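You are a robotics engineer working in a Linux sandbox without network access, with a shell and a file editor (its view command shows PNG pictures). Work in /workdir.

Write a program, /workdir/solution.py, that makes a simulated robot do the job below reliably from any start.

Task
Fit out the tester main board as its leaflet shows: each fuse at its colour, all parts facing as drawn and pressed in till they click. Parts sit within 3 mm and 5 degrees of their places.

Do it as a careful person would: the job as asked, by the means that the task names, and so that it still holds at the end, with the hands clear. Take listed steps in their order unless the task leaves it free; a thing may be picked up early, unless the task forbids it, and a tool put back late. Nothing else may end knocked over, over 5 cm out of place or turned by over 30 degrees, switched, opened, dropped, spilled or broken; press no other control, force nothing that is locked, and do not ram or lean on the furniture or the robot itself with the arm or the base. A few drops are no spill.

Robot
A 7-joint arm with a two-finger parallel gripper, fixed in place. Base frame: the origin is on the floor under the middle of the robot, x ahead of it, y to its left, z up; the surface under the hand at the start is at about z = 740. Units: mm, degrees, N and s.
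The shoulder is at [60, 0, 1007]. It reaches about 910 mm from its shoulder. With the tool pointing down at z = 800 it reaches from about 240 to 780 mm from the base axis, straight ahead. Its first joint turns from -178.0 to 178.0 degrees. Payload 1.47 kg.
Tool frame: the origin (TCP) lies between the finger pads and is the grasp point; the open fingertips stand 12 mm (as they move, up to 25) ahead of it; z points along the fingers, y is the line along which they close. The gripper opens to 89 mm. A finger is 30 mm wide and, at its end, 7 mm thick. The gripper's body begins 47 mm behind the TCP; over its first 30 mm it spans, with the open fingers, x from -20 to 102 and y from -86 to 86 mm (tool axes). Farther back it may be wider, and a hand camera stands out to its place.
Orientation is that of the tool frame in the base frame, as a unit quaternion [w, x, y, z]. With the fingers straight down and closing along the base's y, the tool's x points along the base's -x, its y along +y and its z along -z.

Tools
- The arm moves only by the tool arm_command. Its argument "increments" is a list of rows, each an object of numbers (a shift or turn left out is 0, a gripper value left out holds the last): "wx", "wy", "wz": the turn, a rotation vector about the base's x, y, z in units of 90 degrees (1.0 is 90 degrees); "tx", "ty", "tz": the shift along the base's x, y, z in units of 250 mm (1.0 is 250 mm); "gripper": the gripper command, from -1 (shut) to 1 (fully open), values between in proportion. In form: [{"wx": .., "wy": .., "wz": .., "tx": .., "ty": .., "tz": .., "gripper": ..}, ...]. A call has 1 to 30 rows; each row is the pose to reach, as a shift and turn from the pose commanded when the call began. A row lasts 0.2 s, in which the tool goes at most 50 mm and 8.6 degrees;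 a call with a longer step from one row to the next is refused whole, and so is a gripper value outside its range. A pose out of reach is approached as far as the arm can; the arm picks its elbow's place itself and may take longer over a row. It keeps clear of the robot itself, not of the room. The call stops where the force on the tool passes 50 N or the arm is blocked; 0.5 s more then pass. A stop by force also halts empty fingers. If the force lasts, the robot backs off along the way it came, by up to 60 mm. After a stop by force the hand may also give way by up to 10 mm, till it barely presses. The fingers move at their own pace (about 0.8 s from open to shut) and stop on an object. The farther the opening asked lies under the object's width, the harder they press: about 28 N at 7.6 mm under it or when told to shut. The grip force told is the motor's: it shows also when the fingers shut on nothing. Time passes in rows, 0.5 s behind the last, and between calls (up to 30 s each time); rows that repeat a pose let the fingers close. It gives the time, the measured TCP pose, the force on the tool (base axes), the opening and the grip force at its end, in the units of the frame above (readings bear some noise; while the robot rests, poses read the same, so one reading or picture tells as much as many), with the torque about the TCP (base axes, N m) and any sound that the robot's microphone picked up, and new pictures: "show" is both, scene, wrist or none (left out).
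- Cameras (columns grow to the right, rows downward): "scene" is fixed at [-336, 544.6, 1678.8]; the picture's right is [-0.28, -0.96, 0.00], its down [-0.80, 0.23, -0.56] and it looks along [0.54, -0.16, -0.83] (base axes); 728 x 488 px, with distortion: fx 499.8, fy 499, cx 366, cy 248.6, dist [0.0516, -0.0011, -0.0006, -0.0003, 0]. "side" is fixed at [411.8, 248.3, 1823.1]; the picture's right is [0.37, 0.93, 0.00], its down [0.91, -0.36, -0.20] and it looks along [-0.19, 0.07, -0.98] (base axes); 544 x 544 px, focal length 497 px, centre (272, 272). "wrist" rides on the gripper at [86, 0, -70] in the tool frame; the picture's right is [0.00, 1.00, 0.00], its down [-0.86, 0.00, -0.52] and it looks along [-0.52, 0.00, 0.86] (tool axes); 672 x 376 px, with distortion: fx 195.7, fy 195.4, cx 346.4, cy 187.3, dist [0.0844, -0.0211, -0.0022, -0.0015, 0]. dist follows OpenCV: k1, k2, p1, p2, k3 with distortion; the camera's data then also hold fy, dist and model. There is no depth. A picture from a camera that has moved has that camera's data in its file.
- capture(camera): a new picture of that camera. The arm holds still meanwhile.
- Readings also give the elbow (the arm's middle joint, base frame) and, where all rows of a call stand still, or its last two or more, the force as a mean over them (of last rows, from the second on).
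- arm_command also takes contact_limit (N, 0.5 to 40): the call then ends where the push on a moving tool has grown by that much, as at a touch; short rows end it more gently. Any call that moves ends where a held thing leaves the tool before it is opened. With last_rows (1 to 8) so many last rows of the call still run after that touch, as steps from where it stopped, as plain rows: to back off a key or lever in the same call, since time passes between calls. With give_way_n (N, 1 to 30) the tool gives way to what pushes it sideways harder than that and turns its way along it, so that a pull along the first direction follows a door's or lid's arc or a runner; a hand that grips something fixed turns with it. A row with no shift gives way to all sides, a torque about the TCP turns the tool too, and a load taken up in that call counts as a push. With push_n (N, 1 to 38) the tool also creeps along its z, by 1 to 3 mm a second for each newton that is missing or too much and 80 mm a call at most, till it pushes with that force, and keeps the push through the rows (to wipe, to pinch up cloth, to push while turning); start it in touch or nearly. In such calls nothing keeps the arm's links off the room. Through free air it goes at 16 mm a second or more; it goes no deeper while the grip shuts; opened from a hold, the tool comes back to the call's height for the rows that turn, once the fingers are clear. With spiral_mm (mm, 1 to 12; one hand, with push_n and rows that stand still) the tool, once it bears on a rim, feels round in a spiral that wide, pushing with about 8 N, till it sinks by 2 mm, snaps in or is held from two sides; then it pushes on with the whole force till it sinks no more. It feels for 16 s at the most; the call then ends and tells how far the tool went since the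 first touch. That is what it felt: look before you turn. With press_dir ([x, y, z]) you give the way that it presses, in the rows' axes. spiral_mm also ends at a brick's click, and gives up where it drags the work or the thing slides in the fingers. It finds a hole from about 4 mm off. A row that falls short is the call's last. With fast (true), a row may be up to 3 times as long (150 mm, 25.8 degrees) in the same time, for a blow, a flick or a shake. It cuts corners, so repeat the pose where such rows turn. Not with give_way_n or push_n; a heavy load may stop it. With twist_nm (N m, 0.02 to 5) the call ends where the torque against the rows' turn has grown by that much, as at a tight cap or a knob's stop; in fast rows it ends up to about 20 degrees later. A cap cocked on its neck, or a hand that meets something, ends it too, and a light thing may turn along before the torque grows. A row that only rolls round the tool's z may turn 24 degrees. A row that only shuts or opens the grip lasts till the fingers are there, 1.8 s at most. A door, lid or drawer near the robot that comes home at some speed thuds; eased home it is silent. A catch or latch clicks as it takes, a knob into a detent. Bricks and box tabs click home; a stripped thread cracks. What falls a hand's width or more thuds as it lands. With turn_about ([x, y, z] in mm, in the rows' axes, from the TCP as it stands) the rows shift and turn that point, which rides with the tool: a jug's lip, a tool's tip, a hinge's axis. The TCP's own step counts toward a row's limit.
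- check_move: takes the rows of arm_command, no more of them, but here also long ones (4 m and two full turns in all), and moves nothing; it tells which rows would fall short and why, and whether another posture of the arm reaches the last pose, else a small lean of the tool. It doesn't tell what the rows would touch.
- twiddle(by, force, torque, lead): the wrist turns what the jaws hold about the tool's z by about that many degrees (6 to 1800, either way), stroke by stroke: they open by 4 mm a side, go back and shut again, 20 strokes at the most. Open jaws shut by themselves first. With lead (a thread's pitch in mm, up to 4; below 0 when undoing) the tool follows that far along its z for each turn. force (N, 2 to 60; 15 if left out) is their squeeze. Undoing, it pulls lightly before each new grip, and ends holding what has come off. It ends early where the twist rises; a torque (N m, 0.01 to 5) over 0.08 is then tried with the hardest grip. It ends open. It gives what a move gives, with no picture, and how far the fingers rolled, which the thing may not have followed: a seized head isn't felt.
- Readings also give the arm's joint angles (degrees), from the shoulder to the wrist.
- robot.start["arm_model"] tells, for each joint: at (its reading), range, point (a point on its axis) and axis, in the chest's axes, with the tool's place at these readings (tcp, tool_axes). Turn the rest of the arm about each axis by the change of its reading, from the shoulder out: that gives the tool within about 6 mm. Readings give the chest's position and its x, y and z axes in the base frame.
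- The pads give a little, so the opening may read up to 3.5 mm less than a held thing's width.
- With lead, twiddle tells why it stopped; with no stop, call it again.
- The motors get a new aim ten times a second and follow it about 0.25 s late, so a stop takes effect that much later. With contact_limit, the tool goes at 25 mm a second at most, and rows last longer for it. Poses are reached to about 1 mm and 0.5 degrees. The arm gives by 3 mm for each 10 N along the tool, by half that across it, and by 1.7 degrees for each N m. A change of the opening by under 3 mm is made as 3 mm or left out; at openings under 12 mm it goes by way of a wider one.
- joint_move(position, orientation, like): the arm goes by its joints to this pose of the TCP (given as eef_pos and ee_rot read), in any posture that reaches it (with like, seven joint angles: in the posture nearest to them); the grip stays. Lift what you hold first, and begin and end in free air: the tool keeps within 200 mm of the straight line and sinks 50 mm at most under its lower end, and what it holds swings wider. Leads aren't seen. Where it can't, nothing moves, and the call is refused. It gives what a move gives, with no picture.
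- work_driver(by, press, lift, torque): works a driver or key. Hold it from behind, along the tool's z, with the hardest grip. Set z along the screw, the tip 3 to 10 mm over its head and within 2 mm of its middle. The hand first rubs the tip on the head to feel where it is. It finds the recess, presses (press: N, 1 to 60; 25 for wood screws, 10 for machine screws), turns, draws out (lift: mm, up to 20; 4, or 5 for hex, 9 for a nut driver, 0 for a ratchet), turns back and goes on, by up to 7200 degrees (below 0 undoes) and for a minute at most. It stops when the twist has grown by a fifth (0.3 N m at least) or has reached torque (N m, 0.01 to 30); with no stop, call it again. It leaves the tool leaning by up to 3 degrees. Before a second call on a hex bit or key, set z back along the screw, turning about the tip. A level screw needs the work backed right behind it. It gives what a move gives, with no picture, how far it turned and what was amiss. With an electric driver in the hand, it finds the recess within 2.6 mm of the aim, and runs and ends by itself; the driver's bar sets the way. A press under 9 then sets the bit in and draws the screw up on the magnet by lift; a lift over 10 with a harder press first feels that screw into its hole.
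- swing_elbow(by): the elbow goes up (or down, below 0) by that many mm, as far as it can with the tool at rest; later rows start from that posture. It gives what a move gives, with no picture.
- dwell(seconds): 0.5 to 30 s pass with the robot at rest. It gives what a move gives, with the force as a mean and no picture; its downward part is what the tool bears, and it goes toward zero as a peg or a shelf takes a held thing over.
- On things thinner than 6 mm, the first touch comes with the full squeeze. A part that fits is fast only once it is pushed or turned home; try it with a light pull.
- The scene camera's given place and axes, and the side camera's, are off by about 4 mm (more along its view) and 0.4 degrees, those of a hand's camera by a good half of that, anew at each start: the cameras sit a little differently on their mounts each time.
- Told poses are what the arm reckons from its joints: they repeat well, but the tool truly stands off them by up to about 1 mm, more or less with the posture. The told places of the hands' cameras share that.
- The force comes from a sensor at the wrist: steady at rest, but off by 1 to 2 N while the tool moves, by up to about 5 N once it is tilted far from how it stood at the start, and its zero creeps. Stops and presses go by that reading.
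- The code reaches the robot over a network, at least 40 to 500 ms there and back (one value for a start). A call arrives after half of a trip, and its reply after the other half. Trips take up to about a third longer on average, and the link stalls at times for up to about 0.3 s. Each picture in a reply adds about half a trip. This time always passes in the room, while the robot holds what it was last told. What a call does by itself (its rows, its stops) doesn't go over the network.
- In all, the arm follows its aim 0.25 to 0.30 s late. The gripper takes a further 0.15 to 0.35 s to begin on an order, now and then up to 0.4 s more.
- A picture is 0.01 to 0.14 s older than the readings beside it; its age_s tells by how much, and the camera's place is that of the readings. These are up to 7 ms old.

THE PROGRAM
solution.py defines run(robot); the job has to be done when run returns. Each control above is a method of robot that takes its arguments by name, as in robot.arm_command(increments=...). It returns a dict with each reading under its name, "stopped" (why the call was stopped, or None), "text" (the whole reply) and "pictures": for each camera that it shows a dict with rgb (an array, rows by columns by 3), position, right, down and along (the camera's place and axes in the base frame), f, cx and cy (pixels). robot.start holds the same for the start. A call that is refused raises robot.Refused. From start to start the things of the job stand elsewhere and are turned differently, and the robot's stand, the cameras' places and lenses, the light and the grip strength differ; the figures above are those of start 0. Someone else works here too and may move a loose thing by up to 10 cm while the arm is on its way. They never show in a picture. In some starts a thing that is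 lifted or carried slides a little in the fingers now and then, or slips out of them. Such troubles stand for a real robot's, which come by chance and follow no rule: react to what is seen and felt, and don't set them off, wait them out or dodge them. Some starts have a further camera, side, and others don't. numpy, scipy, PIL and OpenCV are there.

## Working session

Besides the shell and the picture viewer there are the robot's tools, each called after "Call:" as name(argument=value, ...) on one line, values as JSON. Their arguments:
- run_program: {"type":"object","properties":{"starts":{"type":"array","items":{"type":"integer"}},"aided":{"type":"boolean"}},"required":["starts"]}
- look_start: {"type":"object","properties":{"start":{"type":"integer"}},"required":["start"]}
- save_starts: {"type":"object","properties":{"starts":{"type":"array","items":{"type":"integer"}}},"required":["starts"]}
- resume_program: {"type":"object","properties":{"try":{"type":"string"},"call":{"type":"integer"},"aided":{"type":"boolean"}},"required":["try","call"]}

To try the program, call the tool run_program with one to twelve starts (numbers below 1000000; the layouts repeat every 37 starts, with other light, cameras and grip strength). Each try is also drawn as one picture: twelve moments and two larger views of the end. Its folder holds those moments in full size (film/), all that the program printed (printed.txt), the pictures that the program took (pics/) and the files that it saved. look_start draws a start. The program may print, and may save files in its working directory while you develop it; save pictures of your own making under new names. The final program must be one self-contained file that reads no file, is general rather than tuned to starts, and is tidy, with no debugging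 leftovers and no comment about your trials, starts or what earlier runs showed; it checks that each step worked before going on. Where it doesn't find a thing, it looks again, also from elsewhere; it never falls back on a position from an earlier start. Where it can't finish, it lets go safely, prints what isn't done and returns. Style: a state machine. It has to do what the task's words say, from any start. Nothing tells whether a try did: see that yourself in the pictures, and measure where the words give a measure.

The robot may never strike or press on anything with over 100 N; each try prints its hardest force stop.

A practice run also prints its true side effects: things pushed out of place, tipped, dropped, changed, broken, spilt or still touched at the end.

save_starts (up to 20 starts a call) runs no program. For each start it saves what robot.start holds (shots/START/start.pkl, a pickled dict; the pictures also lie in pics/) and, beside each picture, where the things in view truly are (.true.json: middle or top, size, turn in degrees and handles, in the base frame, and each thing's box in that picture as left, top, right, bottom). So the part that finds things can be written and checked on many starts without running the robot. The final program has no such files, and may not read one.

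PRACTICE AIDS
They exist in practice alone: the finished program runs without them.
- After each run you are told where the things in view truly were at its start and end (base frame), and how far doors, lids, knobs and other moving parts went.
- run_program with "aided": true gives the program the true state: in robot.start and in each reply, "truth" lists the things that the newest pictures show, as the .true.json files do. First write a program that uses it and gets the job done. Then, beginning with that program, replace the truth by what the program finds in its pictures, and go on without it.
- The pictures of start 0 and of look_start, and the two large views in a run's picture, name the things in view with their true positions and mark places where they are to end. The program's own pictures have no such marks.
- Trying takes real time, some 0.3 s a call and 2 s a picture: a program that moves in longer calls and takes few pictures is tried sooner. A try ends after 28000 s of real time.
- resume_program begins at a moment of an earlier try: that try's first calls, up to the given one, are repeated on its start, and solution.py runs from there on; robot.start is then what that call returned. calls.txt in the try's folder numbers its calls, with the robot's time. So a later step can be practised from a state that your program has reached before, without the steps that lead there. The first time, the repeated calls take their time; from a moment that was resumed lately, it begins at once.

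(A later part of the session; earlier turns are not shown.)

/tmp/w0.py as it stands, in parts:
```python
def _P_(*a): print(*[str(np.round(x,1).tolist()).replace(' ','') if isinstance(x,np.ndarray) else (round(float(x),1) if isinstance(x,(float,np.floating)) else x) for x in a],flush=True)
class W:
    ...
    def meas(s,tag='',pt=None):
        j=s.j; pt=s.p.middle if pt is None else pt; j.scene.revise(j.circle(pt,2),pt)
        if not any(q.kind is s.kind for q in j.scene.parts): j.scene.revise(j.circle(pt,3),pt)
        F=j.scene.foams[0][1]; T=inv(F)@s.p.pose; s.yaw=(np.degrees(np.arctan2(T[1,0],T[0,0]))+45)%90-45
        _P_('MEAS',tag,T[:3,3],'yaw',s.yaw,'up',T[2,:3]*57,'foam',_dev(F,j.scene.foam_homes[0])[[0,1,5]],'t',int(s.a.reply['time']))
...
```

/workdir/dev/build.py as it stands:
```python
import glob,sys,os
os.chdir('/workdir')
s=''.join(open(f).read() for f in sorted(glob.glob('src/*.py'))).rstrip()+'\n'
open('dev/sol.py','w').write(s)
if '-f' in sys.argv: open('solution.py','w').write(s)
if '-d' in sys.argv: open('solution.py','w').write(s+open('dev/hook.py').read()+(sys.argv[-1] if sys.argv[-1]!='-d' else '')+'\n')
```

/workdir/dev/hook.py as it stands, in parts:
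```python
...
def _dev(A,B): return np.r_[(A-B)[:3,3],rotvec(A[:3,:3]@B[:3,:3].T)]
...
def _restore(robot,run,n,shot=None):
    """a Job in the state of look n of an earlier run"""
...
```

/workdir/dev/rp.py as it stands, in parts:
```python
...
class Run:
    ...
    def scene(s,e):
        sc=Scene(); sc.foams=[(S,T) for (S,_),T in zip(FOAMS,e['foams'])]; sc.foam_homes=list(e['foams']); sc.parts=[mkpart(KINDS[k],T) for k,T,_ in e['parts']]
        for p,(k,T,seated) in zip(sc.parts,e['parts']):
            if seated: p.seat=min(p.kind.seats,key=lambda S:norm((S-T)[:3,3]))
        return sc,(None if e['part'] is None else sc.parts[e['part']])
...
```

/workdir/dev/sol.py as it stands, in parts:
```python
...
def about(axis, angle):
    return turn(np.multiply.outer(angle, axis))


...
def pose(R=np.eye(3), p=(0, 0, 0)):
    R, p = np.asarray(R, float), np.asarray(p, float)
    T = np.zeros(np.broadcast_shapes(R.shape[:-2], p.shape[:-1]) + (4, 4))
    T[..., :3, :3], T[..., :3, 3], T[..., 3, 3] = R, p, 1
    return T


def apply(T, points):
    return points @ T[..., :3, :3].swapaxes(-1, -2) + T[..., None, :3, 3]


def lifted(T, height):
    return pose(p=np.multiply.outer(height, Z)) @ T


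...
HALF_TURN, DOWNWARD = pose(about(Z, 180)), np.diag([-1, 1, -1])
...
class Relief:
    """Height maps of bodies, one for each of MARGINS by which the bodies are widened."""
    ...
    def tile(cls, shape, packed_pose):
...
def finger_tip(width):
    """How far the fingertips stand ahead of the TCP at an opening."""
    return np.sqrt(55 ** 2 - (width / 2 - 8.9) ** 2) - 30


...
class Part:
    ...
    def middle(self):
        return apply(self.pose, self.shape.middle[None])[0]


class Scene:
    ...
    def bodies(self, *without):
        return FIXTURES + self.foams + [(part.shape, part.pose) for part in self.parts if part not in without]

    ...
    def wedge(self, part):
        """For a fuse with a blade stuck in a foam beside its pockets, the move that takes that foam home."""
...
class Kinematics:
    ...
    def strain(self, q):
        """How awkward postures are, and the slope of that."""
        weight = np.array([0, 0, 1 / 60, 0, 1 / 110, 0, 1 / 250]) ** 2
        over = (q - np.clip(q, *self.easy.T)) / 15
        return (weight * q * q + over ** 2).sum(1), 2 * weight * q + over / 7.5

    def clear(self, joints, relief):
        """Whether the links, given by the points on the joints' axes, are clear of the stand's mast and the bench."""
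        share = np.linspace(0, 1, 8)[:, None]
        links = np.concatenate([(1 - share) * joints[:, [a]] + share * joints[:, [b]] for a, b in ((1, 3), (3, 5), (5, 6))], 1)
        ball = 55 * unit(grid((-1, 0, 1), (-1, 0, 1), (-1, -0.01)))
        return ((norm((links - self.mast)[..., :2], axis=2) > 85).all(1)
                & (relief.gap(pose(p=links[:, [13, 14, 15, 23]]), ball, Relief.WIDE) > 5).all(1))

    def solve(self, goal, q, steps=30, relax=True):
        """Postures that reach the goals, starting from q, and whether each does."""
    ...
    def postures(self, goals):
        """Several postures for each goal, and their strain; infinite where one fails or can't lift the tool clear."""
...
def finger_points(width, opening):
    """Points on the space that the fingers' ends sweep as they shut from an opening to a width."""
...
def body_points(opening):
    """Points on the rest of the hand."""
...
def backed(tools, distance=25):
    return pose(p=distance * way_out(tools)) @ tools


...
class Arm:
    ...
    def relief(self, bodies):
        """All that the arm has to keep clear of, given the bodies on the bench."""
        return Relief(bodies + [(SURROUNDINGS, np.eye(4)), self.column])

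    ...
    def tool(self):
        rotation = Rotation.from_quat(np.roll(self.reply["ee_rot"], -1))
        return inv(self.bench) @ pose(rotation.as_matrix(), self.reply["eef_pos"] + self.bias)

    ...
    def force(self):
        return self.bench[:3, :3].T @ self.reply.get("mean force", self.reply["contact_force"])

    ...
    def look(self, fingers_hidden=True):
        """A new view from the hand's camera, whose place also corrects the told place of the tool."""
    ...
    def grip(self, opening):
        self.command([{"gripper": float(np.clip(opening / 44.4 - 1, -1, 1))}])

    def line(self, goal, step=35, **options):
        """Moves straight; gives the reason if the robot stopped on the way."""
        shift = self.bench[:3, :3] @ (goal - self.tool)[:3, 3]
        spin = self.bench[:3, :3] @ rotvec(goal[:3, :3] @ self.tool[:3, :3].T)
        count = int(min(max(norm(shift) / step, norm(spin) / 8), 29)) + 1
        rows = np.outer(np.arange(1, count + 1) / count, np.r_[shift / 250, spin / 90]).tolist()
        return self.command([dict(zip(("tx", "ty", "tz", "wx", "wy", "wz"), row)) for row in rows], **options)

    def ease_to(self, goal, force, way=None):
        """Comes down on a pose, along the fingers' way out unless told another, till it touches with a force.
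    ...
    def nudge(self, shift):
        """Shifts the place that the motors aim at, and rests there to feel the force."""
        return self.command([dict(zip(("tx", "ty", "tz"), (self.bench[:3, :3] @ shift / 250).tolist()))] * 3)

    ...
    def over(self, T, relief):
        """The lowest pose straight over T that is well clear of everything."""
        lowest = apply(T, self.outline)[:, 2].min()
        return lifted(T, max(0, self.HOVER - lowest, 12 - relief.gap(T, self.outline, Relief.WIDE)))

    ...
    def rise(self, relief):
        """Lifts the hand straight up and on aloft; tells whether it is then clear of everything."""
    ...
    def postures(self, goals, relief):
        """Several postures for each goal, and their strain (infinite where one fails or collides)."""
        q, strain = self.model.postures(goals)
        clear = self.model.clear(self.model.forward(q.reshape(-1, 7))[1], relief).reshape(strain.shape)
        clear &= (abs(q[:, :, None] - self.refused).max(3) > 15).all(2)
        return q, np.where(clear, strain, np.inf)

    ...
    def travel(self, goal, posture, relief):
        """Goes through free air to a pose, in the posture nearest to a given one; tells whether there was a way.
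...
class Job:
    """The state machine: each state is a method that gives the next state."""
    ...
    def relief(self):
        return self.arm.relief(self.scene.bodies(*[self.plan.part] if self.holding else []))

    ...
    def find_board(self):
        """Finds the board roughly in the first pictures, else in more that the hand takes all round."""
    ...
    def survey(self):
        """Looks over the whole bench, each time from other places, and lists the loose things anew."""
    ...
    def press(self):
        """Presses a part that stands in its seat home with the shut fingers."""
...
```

```bash
cd /workdir; ls -d runs/*start{1,38,75,112,7,44,81,118} 2>/dev/null | tr '\n' ' '; grep -n "_restore" -A14 dev/hook.py | head -40; cat src/10_math.py | sed -n 1,78p | grep -n "^def \|\"\"\"" ; cat src/24_relief.py
```

```text
runs/002_start1 runs/011_start1 runs/014_start1 runs/015_start7 runs/018_start7 runs/019_start7 runs/020_start7 runs/021_start7 runs/022_start1 runs/027_start7 runs/030_start7 runs/031_start7 runs/034_start1 runs/036_start1 runs/037_start7 runs/038_start7 runs/040_start75 runs/043_start118 runs/044_start118 runs/045_start118 runs/046_start118 runs/047_start112 89:def _restore(robot,run,n,shot=None):
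90-    """a Job in the state of look n of an earlier run"""
91-    import glob,os
92-    d=glob.glob(f'/workdir/runs/{run}')[0]; f=open(d+'/events.pkl','rb')
93-    while True:
94-        e=_pk.load(f)
95-        if e['tag']=='look' and e['n']==n: break
96-    s0=_pk.load(open(d+'/start.pkl' if os.path.exists(d+'/start.pkl') else f"/workdir/shots/{run.split('start')[1]}/start.pkl",'rb'))
97-    for k in ('arm_model','chest axes','chest position'): robot.start[k]=s0[k]
98-    j=Job(robot); a=j.arm; a.use_bench(e['bench']); a.mount,a.gain=e['mount'],e['gain']; j.surveys=1
99-    j.scene.foams=[(S,T) for (S,_),T in zip(FOAMS,e['foams'])]; j.scene.foam_homes=list(e['foams'])
100-    for k,T,seated in e['parts']:
101-        p=Part(KINDS[k],type('F',(),dict(pose=T,quality=4,lead=999,score=9))(),[]); p.examined=True; j.scene.parts.append(p)
102-        if seated: p.seat=min(p.kind.seats,key=lambda S:norm((S-T)[:3,3]))
103-    a.look(); j.e=e; j.part=None if e['part'] is None else j.scene.parts[e['part']]
1:"""Fits out the tester main board: load modules, relays, fuses, terminal blocks, controller.
7:"""
22:def unit(v):
26:def turn(w):
27:    """Rotation matrices of rotation vectors."""
34:def about(axis, angle):
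38:def swing(a, b):
39:    """The least rotation that takes direction a to direction b."""
44:def rotvec(R):
48:def angle_between(A, B):
49:    """Angle between the orientations of poses."""
54:def pose(R=np.eye(3), p=(0, 0, 0)):
61:def apply(T, points):
65:def lifted(T, height):
69:def nudged(T, change, pivot=(0, 0, 0)):
70:    """Poses shifted by change[:3] and turned by change[3:] about their own point `pivot`."""
76:def grid(*axes):


# ---------------------------------------------------------------- free space

class Relief:
    """Height maps of bodies, one for each of MARGINS by which the bodies are widened."""
    MARGINS, CORNER, SIZE = (1, 3, 6, 14), np.array([-560, -480]), np.array([1240, 800])
    TIGHT, SNUG, ROOMY, WIDE = range(4)

    def __init__(self, bodies):
        self.height = np.full((len(self.MARGINS), *self.SIZE), TABLE, np.float32)
        for shape, T in bodies:
            window, height = self.tile(shape, T.tobytes())
            np.maximum(self.height[window], height, out=self.height[window])

    @classmethod
    @lru_cache(64)
    def tile(cls, shape, packed_pose):
        T = np.frombuffer(packed_pose).reshape(4, 4)
        corners = apply(T, shape.corners)[..., :2] - cls.CORNER
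        first, last = (np.clip(ends, 0, cls.SIZE).astype(int) for ends in (corners.min(1) - 2, corners.max(1) + 2))
        start, stop = np.maximum(first.min(0) - 15, 0), np.minimum(last.max(0) + 15, cls.SIZE)
        height = np.full(stop - start, TABLE, np.float32)
        for low, high, a, b in zip(shape.low, shape.high, first, last):
            above = grid(np.arange(a[0], b[0]), np.arange(a[1], b[1]), [1000]) + [*cls.CORNER, 0]
            top = 1000 - cut(low - [0.3, 0.3, 0], high + [0.3, 0.3, 0], apply(inv(T), above), -T[2, :3])[0]
            window = height[a[0] - start[0]:b[0] - start[0], a[1] - start[1]:b[1] - start[1]]
            np.maximum(window, top.reshape(b - a), out=window)
        discs = [cv2.getStructuringElement(cv2.MORPH_ELLIPSE, (2 * r + 1,) * 2) for r in cls.MARGINS]
        return np.s_[:, start[0]:stop[0], start[1]:stop[1]], np.array([cv2.dilate(height, disc) for disc in discs])

    def gaps(self, poses, points, level):
        """How far above the map each point is when it rides on each pose."""
        points = np.c_[points, np.ones(len(points))].T.astype(np.float32)
        x, y, z = np.moveaxis(poses[..., :3, :], -2, 0).astype(np.float32) @ points
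        i, j = (np.clip(v + np.float32(0.5 - corner), 0, size - 1).astype(np.int32)
                for v, corner, size in zip((x, y), self.CORNER, self.SIZE))
        return z - self.height[level].take(i * self.SIZE[1] + j)

    def gap(self, poses, points, level):
        """The least of the gaps for each pose."""
        batches = np.array_split(poses, len(poses) // 400) if len(poses) > 800 else [poses]
        least = [self.gaps(batch, points, level).min(-1) for batch in batches]
        return np.concatenate(least) if len(least) > 1 else least[0]


@lru_cache(None)
def ground():
    return Relief([(BOARD, np.eye(4))])
```

```bash
cd /workdir && cat src/50_plan.py
```

```text
# ---------------------------------------------------------------- planning

GRASP = np.dtype([("pose", float, (4, 4)), ("attitude", int), ("span", int), ("width", float),
                  ("hold", float), ("opening", int), ("score", float)])


@lru_cache(None)
def grasps_of(shape):
    """Ways to hold a shape by two opposite sides.

    Each has the tool's pose in the shape's frame, a number for its attitude, the shape's greatest
    span between the fingers, the width gripped, and the side of a square as large as the contact.
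    """
    found = []
    for axis in range(3):
        cells = grid(*[[0] if a == axis else np.arange(shape.bounds[0, a] + 0.4, shape.bounds[1, a], 1.5) for a in range(3)])
        inside = np.delete((cells[:, None] > shape.low - 0.4) & (cells[:, None] < shape.high + 0.4), axis, 2).all(2)
        cells, inside = cells[inside.any(1)], inside[inside.any(1)]
        top, bottom = np.where(inside, shape.high[:, axis], -99).max(1), np.where(inside, shape.low[:, axis], 99).min(1)
        for angle in np.arange(0, 360, 7.5):
            across = np.eye(3)[axis]
            along = about(across, angle) @ np.roll(across, 1)
            side = np.cross(across, along)
            u, v = cells @ side, cells @ along
            offset, tip = grid(np.arange(-18, 19, 3.0), np.r_[5:16:0.75, 16:31:1.5]).T
            middle, tip = offset + u[cells[:, 2] >= 0].mean(), tip + v.min()
            margin = np.minimum(15.5 - abs(u - middle[:, None]), tip[:, None] - v)
            high, low = np.where(margin > -1.5, top, -99).max(1), np.where(margin > -1.5, bottom, 99).min(1)
            snug = np.exp(np.minimum((top - bottom) - (high - low)[:, None], 0) / 2)
            hold = 1.5 * np.sqrt((snug * np.clip(margin / 1.5 + 0.2, 0, 1) * (cells[:, 2] >= 0)).sum(1))
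            places = (np.outer(middle, side) + np.outer(tip - finger_tip(np.clip(high - low, 0, 88)), along)
                      + np.outer(high + low, across) / 2)
            for sign in (1, -1):
                rows = np.zeros(len(hold), GRASP)
                rows["pose"] = pose(np.transpose([sign * side, sign * across, along]), places)
                rows["attitude"], rows["span"], rows["width"], rows["hold"] = len(found), round(shape.size[axis]), high - low, hold
                rows["score"] = 5 * np.minimum(hold / 18, 1) ** 0.5 - abs(offset) / 25 - (tip - v.min()) / 60 - (0, 0.7, 2)[axis]
                found.append(rows[hold > 4.5])
    return np.concatenate(found)


def room(relief, tools, spans, openings):
    """A score for the room that the hand has at each pose; minus infinity where it does not fit."""
    scores = np.full(len(tools), -np.inf)
    upright = (tools[:, 2, 2] < -0.34) & (abs(tools[:, 2, 1]) < 0.75)
    for width, opening in set(zip(spans[upright], openings[upright])):
        fingers, body = finger_points(width, opening), body_points(opening)
        each = np.flatnonzero(upright & (spans == width) & (openings == opening))
        tight = relief.gap(tools[each], fingers, Relief.TIGHT)
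        slanted = np.flatnonzero(abs(tools[each, 2, 1]) > 0.08)
        for back in (8, 16, 25):
            on_the_way = relief.gap(backed(tools[each[slanted]], back), fingers, Relief.TIGHT)
            tight[slanted] = np.minimum(tight[slanted], on_the_way)
        each, tight = each[tight > 0], tight[tight > 0]
        clearance = relief.gap(tools[each], body, Relief.ROOMY)
        each, tight, clearance = (values[clearance > 4] for values in (each, tight, clearance))
        scores[each] = (np.minimum(tight, 2.5) / 6 + np.minimum(clearance, 16) / 12
                        + 1.5 * (relief.gap(tools[each], fingers, Relief.SNUG) > 0)
                        + 0.5 * (relief.gap(tools[each], fingers, Relief.ROOMY) > 0)
                        - 3.5 * (1.1 + tools[each, 2, 2]) ** 2 - 4 * tools[each, 2, 1] ** 2 - 3.7)
    return scores


def best_of_each(groups, scores, count):
    """The numbers of the best member of each group, the best first."""
    order = np.argsort(-scores)[:np.isfinite(scores).sum()]
    return order[np.sort(np.unique(groups[order], return_index=True)[1])][:count]


def resting(shape, down):
    """The pose of a shape on the table over the origin, with one of its directions pointing down."""
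    T = pose(swing(np.array(down), -Z)) @ pose(p=-shape.middle)
    return lifted(T, TABLE - shape.lowest(T))


def on_bare_table(T, grasps, play):
    return grasps["score"] + room(Relief([]), T @ grasps["pose"], grasps["span"], grasps["span"] + play)


@lru_cache(None)
def sequels(shape, down, for_seat):
    """The best grasps on a resting shape; to go on to a seat they have to come from near its top."""
    grasps = grasps_of(shape)
    scores = on_bare_table(resting(shape, down), grasps, 14) - 5 * for_seat * grasps["pose"][:, 2, 2]
    return grasps[best_of_each(grasps["attitude"], scores, 4 if for_seat else 16)]


def touches(part, tools, width):
    """Grasps of a width from poses of the tool in the bench frame."""
    grasps = np.zeros(len(tools), GRASP)
    grasps["pose"], grasps["attitude"] = inv(part.pose) @ tools, np.arange(len(tools))
    grasps["span"] = grasps["width"] = width
    return grasps


class Plan:
    """To take a part with a grasp and bring it to a goal, which is a seat or a place on the table.

    `manner` names the state that deals with the part once the hand is over it.
    """

    def __init__(self, part, grasp, goal, seat, postures, score=0, manner="pick"):
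        self.part, self.grasp, self.goal, self.seat, self.score = part, grasp.copy(), goal, seat, score
        (self.pick_posture, self.place_posture), self.manner = postures, manner


class Planner:
    """Finds ways to move one part; one that is in the way has to leave its place."""
    RELEASE = 8

    def __init__(self, arm, scene, part, in_the_way=False):
        self.arm, self.scene, self.part, self.shape, self.in_the_way = arm, scene, part, part.shape, in_the_way
        self.relief = arm.relief(scene.bodies(part))
        self.picks, self.postures = np.zeros(0, GRASP), {}

    def handiness(self, tools, spans, openings):
        """The room for the hand at some poses, less a rough cost of stretching or folding the arm."""
        reach = norm(tools[:, :3, 3] - 250 * tools[:, :3, 2] - self.arm.model.shoulder, axis=1)
        return room(self.relief, tools, spans, openings) - (np.maximum(abs(reach - 470) - 180, 0) / 70) ** 2

    def skewed(self, grasps, skew):
        """Grasps turned about the vertical, which take the part by its edges."""
        grasps["pose"] = inv(self.part.pose) @ nudged(self.part.pose, (0, 0, 0, 0, 0, skew), self.shape.middle) @ grasps["pose"]
        across = inv(grasps["pose"])[:, 1] @ np.c_[self.shape.corners.reshape(-1, 3), np.ones(8 * len(self.shape.low))].T
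        grasps["span"], grasps["width"] = np.minimum(4 * np.ceil(abs(across).max(1) / 2), 74), np.nan
        grasps["score"] -= np.maximum(12 - grasps["hold"], 0) * abs(skew) / 60
        return grasps

    def find_picks(self, skew=0):
        """Lists the grasps by which the part can be lifted from where it lies."""
        grasps = grasps_of(self.shape).copy()
        if self.scene.wedge(self.part) is not None:
            upright = (self.part.pose @ grasps["pose"])[:, 2, 2] < -0.95
            return self.rate(grasps[upright & (grasps["span"] > 20)])
        return self.rate(self.skewed(grasps[grasps["hold"] > 7], skew) if skew else grasps)

    def rate(self, grasps, plays=((14, 0), (8, 0.6), (4, 1.6))):
        """Lists those of some grasps that the arm can take, with an opening, a score and a posture for each."""
        tools, fits = self.part.pose @ grasps["pose"], np.full(len(grasps), -np.inf)
        for play, cost in plays:
            tight = np.flatnonzero(fits < -1.2 - cost)
            score = self.handiness(tools[tight], grasps["span"][tight], grasps["span"][tight] + play) - cost
            better = tight[score > fits[tight]]
            fits[better], grasps["opening"][better] = score[score > fits[tight]], grasps["span"][better] + play
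        grasps["score"] += fits
        for failed in self.part.failed_grasps:
            grasps["score"] -= 2 * np.exp(-(angle_between(tools, failed) / 25) ** 2)
        leaders = best_of_each(grasps["attitude"], grasps["score"], 90)
        cost = np.full(grasps["attitude"].max() + 1, np.inf)
        if len(leaders):
            q, strain = self.arm.postures(tools[leaders], self.relief)
            cost[grasps["attitude"][leaders]] = strain.min(1)
            self.postures = dict(zip(grasps["attitude"][leaders], q[np.arange(len(q)), strain.argmin(1)]))
        grasps["score"] -= cost[grasps["attitude"]]
        self.picks = grasps[np.isfinite(grasps["score"])]
        return self

    def holding(self, plan):
        """Leaves only the grasp that the hand has on the part."""
        self.picks, self.postures = np.array([plan.grasp]), {plan.grasp["attitude"]: plan.pick_posture}
        return self

    def best(self, grasps, goals, scores, groups, seat=None, manner="pick"):
        """The best plan among pairs of a grasp and a goal, once the room and the reach there count."""
        tools = goals @ grasps["pose"]
        scores = scores + self.handiness(tools, grasps["span"], grasps["span"] + self.RELEASE)
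        leaders = best_of_each(groups, scores, 36)
        if len(leaders):
            q, strain = self.arm.postures(tools[leaders], self.relief)
            first = np.array([self.postures[attitude] for attitude in grasps["attitude"][leaders]])
            total = scores[leaders, None] - strain - (abs(q - first[:, None]).max(2) / 250) ** 2
            i, j = np.unravel_index(total.argmax(), total.shape)
            if np.isfinite(total[i, j]):
                grasp, goal = grasps[leaders[i]], goals[leaders[i]]
                return Plan(self.part, grasp, goal, seat, (first[i], q[i, j]), total[i, j], manner)

    def insertion(self, seat):
        """A plan that takes the part straight to a seat."""
        firm = self.picks[(self.picks["hold"] > 5.5) & (self.picks["score"] > self.picks["score"].max() - 6)]
        turns = [np.eye(4), HALF_TURN][:1 + self.part.kind.reversible]
        grasps, flip = np.tile(firm, len(turns)), np.repeat(np.arange(len(turns)), len(firm))
        scores = grasps["score"] + np.minimum(grasps["hold"] - 10, 0) / 4
        return self.best(grasps, (seat @ turns)[flip], scores, 2 * grasps["attitude"] + flip, seat)

    def spots(self):
        """Places on the bare table, well apart, and a score for each."""
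        free = cv2.distanceTransform((self.relief.height[0] < TABLE + 1).astype(np.uint8), cv2.DIST_L2, 5)
        places = grid(np.arange(-375, 361, 5), np.arange(-145, 141, 5))
        clear, way = free[tuple((places - Relief.CORNER).astype(int).T)], norm(places - self.part.middle[:2], axis=1)
        reach = norm(places - self.arm.model.shoulder[:2], axis=1)
        brink = np.minimum(places[:, 1] - BENCH.bounds[0, 1], BENCH.bounds[1, 0] - places[:, 0])
        scores = (np.minimum(clear - 40, 0) / 12 + np.minimum(brink - 60, 0) / 25 - way / 700
                  - (np.maximum(abs(reach - 470) - 120, 0) / 120) ** 2 - 3 * (self.in_the_way & (way < 70)))
        scores[(clear < self.shape.size.max() / 2 + 6) | (places[:, 1] > 50) & (abs(places[:, 0]) < 280)] = -np.inf
        chosen = []
        while len(chosen) < 7 and np.isfinite(scores.max()):
            chosen.append((places[scores.argmax()], scores.max()))
            scores[norm(places - chosen[-1][0], axis=1) < 70] = -np.inf
        return chosen

    def prospects(self, goals, down, for_seat=True):
        """How handy the part is to take up at each of some poses with a direction pointing down."""
        again = sequels(self.shape, down, for_seat)
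        tools, spans = (goals[:, None] @ again["pose"]).reshape(-1, 4, 4), np.tile(again["span"], len(goals))
        return self.handiness(tools, spans, spans + (14 if for_seat else 8)).reshape(len(goals), -1).max(1)

    def parking(self, downs, cost=0):
        """A plan that sets the part down, handy to take up again, with one of some directions pointing down."""
        options, spots = [], self.spots()
        for down in map(tuple, downs):
            rest = resting(self.shape, down)
            picks = best_of_each(self.picks["attitude"], on_bare_table(rest, self.picks, self.RELEASE), 8)
            goals = [(pose(about(Z, yaw), (*place, 0)) @ rest, worth) for place, worth in spots for yaw in range(0, 360, 30)]
            if len(picks) and goals:
                later = self.prospects(np.array([goal for goal, _ in goals]), down)
                later = np.maximum(later - max(later.max(), -3), -5)
                options += [(i, goal, worth + bonus) for i in picks for (goal, worth), bonus in zip(goals, later)]
        if options:
            each, goals, worth = map(np.array, zip(*options))
            for former in self.part.places + [self.part.pose]:
                worth -= 3 * (norm((goals - former)[:, :3, 3], axis=1) < 60) * (angle_between(goals, former) < 50)
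            return self.best(self.picks[each], goals, self.picks["score"][each] + worth - cost, np.arange(len(each)))

    def steady_rests(self):
        """The ways to rest that are square and not too tall; the low controller also settles from a slant."""
        rests = self.shape.rests
        slants = -about(Y, (-20, 20)) @ Z if self.shape is CONTROLLER else rests[:0]
        return np.concatenate([rests[(abs(rests).max(1) > 0.97) & (abs(rests) @ self.shape.size < 45)], slants])

    def shifting(self, cost=0):
        """A plan that sets the part down elsewhere, as nearly the same way up as it can rest."""
        rests = self.steady_rests()
        likeness = -rests @ self.part.pose[2, :3]
        return self.parking(rests[likeness > likeness.max() - 0.3], cost)

    def turns_left(self, down):
        """How often a part that rests with a direction pointing down has to be set down anew."""
        return 1.0 * (abs(down[..., 1]) < 0.7) if self.part.kind.reversible else np.round(down[..., 2] + 1)

    def idling(self):
        """The cost of a move that turns the part no nearer to its seat."""
        return 0 if self.in_the_way else 3 + 4 * min(self.part.moves, 5)

    def plan(self, seats):
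        """The best plan with the listed grasps, counting each further handling against it; None if there is none."""
        if not len(self.picks):
            return None
        plans, now = [], self.turns_left(-self.part.pose[2, :3])
        for plan in filter(None, map(self.insertion, seats)):
            plans.append(plan)
            if plan.score > 1.5:
                return plan
        rests = self.steady_rests()
        turns = self.turns_left(rests) + 0.25 * (abs(rests[:, 0]) > 0.5)
        for left in np.unique(turns):
            cost = 1.5 + 2.5 * (left - np.clip(now - 1, 0, left)) + (left >= now) * self.idling()
            if all(plan.score < self.picks["score"].max() - cost for plan in plans):
                plans += filter(None, [self.parking(rests[turns == left], cost)])
        return best_plan(plans)

    def fetching(self):
        """The best plan that takes the part askew, to set it down where it is handier."""
        return best_plan(self.find_picks(skew).shifting(6 + self.idling()) for skew in (-40, -20, 20, 40))

    def tippiness(self, ways, top):
        """For some level directions, the tilting torque of a drag at the part's top against what its base can take."""
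        corners = apply(self.part.pose, self.shape.corners.reshape(-1, 3))
        base = (corners - self.part.middle)[corners[:, 2] < corners[:, 2].min() + 2.5]
        sides = about(Z, np.arange(0, 360, 10)) @ X
        return 0.7 * (top - TABLE) * (ways @ sides.T / np.maximum((base @ sides.T).max(0), 1)).max(1)

    def dragging(self):
        """A plan that slides the part over the table, under the shut fingers, to where it is handier."""
        shape, T, middle = self.shape, self.part.pose, self.part.middle
        top = Relief([(shape, T)]).height[(Relief.SNUG, *(middle[:2] - Relief.CORNER).astype(int))]
        if shape.lowest(T) > TABLE + 2.5:
            return None
        leans = turn([0 * X] + [angle * axis for angle in (-40, -20, 20, 40) for axis in (X, Y)])
        R = (about(Z, np.arange(0, 360, 30))[:, None] @ leans @ DOWNWARD).reshape(-1, 3, 3)
        low_edges = -np.sign(R[:, 2].round(2)) * (15.5, 7, finger_tip(0))
        tools = pose(R, np.r_[middle[:2], top]) @ pose(p=-low_edges)
        picks = self.rate(touches(self.part, tools, 0), [(0, 0)]).picks
        changes = grid(*[np.arange(-75, 76, 15)] * 2, [0], [0], [0], (0, -45, 45, -90, 90))
        shares = np.linspace(0, 1, 11)
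        paths = nudged(T, changes[:, None] * shares[:, None], shape.middle)
        rubbing = (self.relief.gaps(paths, shape.wire(5)[0], Relief.TIGHT) < -2.5).sum(2)
        ends = apply(paths[:, -1], shape.middle[None])[:, 0]
        free = (rubbing <= rubbing[:, :1] * (shares < 0.45)).all(1) & (ends[:, 0] < 365) & (ends[:, 1] > -150)
        if not len(picks) or not free.any():
            return None
        goals = paths[free, -1]
        worth = self.prospects(goals, tuple(-T[2, :3]), False) - abs(changes[free]).sum(1) / 120 - 4 - self.idling()
        worth -= 8 * np.maximum(self.tippiness(unit(changes[free, :3]), top) - 1, 0)
        each, best = grid(range(len(picks)), np.argsort(-worth)[:10]).T.astype(int)
        halfway = room(self.relief, paths[free, 5][best] @ picks["pose"][each], picks["span"][each], picks["span"][each])
        scores = picks["score"][each] + worth[best] + halfway / 4
        return self.best(picks[each], goals[best], scores, np.arange(len(each)), manner="drag")

    def slide_out(self):
        """The least level shift that takes the held part from under anything that overhangs it."""
        shifts = grid(*[np.arange(-12, 13, 2)] * 2, [1.5])
        moves = pose(p=shifts)
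        free = self.relief.gap(moves @ self.part.pose, self.shape.wire(5)[0], Relief.TIGHT) > -3
        free &= self.relief.gap(moves @ self.arm.tool, finger_points(*[round(self.arm.width)] * 2), Relief.TIGHT) > -1
        if free.any() and self.shape.lowest(self.part.pose) < TABLE + 3:
            return shifts[free][norm(shifts[free], axis=1).argmin(), :2]
        return np.zeros(2)

    def sidesteps(self):
        """Small level shifts of the held part, those into the most open space first."""
        shifts = 5 * np.array([X, -X, Y, -Y])
        gaps = self.relief.gaps(pose(p=2 * shifts + 4 * Z) @ self.part.pose, self.shape.wire(5)[0], Relief.SNUG)
        return shifts[np.argsort((gaps < 0).sum(1)), :2]


def best_plan(plans):
    return max(filter(None, plans), key=lambda plan: plan.score, default=None)
```

```bash
cd /workdir && cat >> /tmp/w0.py <<'E'
class W2(W):
    def __init__(s,robot,run=None):
        import os
        s.n=int(os.getcwd().split('start')[-1])
        if run and s.n in run: s.j=j=_restore(robot,run[s.n],24)
        else:
            s.j=j=Job(robot); j.find_board(); j.survey()
        s.a=j.arm; s.kind=next(p.kind for p in j.scene.parts if j.scene.wedge(p) is not None)
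    def leaned(s,g,side,th,w):
        pv=np.array([0,side*(w/2+7),finger_tip(w)])
        return g@pose(p=pv)@pose(about(X,side*th))@pose(p=-pv)
    def grab2(s,w,most=45,tip=7.5):
        a,p,rel=s.a,s.p,s.j.relief(); yaw=np.degrees(np.arctan2(p.pose[1,0],p.pose[0,0]))+90
        r2=a.relief([b for b in s.j.scene.bodies(p)])
        opts=[]
        for fl in (0,180):
            g=pose(about(Z,yaw+fl)@DOWNWARD,(*p.middle[:2],tip+finger_tip(w)))
            q,st=a.postures(g[None],rel); q=q[0][st[0].argmin()]
            for side in (1,-1):
                L=np.array([s.leaned(g,side,t,w) for t in np.linspace(0,most,7)])
                qq,ok=a.model.solve(L,np.tile(q,(7,1)),15,False)
                gap=min(r2.gap(L,body_points(30),Relief.SNUG).min(),r2.gap(L,finger_points(30,30),Relief.TIGHT).min()+3)
                sc=st.min()+a.model.strain(qq)[0].max()+100*(not ok.all())+100*(gap<0)
                _P_(' opt',fl,side,'lean',-L[-1][:3,2],'strain',st.min(),a.model.strain(qq)[0].max(),ok.all(),'gap',gap); opts.append((sc,fl,side,g,q))
        sc,fl,s.side,g,q=min(opts,key=lambda o:o[0])
        a.rise(rel); a.grip(43); assert a.travel(a.over(backed(g),rel),q,rel)
        a.ease_to(g,4); a.nudge(np.zeros(3)); s.f0=a.force; s.t0=np.array(a.reply['torque']); s.g=a.tool; s.g0=g
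    def st(s,tag):
        a=s.a; _P_(' ',tag,_dev(a.tool,s.g),'F',a.force-s.f0,'T',10*(a.bench[:3,:3].T@(a.reply['torque']-s.t0)),'w',a.width,(a.reply['stopped'] or '')[:50],'t',int(a.reply['time']))
E
cat > /tmp/w1.py <<'E'
def run(robot):
    w=W2(robot,{118:'044_start118',112:'047_start112',75:'040_start75'}); a=w.a; w.meas('start')
    loose=w.n in (118,112); W_=31.5 if loose else 29
    w.grab2(W_); a.grip(W_ if loose else 0); w.st('grip')
    if loose: w.press(6); w.st('pressed')
    g=a.tool
    for th in np.arange(5,46,5):
        a.line(w.leaned(g,w.side,th,W_),6); w.st(f'th{th}')
        f=a.force[2]-w.f0[2]
        g=lifted(g,np.clip((f-8)/5,-1.5,2))
        if th in (15,30,45): a.look()
    a.grip(45); w.st('open'); a.look(); a.line(a.tool@pose(p=(0,0,-30)),8); w.st('back'); w.meas('end')
_J.clear()
E
python3 dev/build.py -d "$(cat /tmp/w0.py /tmp/w1.py)"; cd dev; python3 -c "
from sol import *
g=pose(DOWNWARD); pv=np.array([0,21.5,24.7])
T=g@pose(p=pv)@pose(about(X,30))@pose(p=-pv); print(apply(T,np.array([[0,0,-100],[0,-21.5,24.7],[0,21.5,24.7]])))"
```

```text
[[  0.          65.23045382  94.04336785]
 [  0.         -15.73909236  -3.2       ]
 [  0.          21.5        -24.7       ]]
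```

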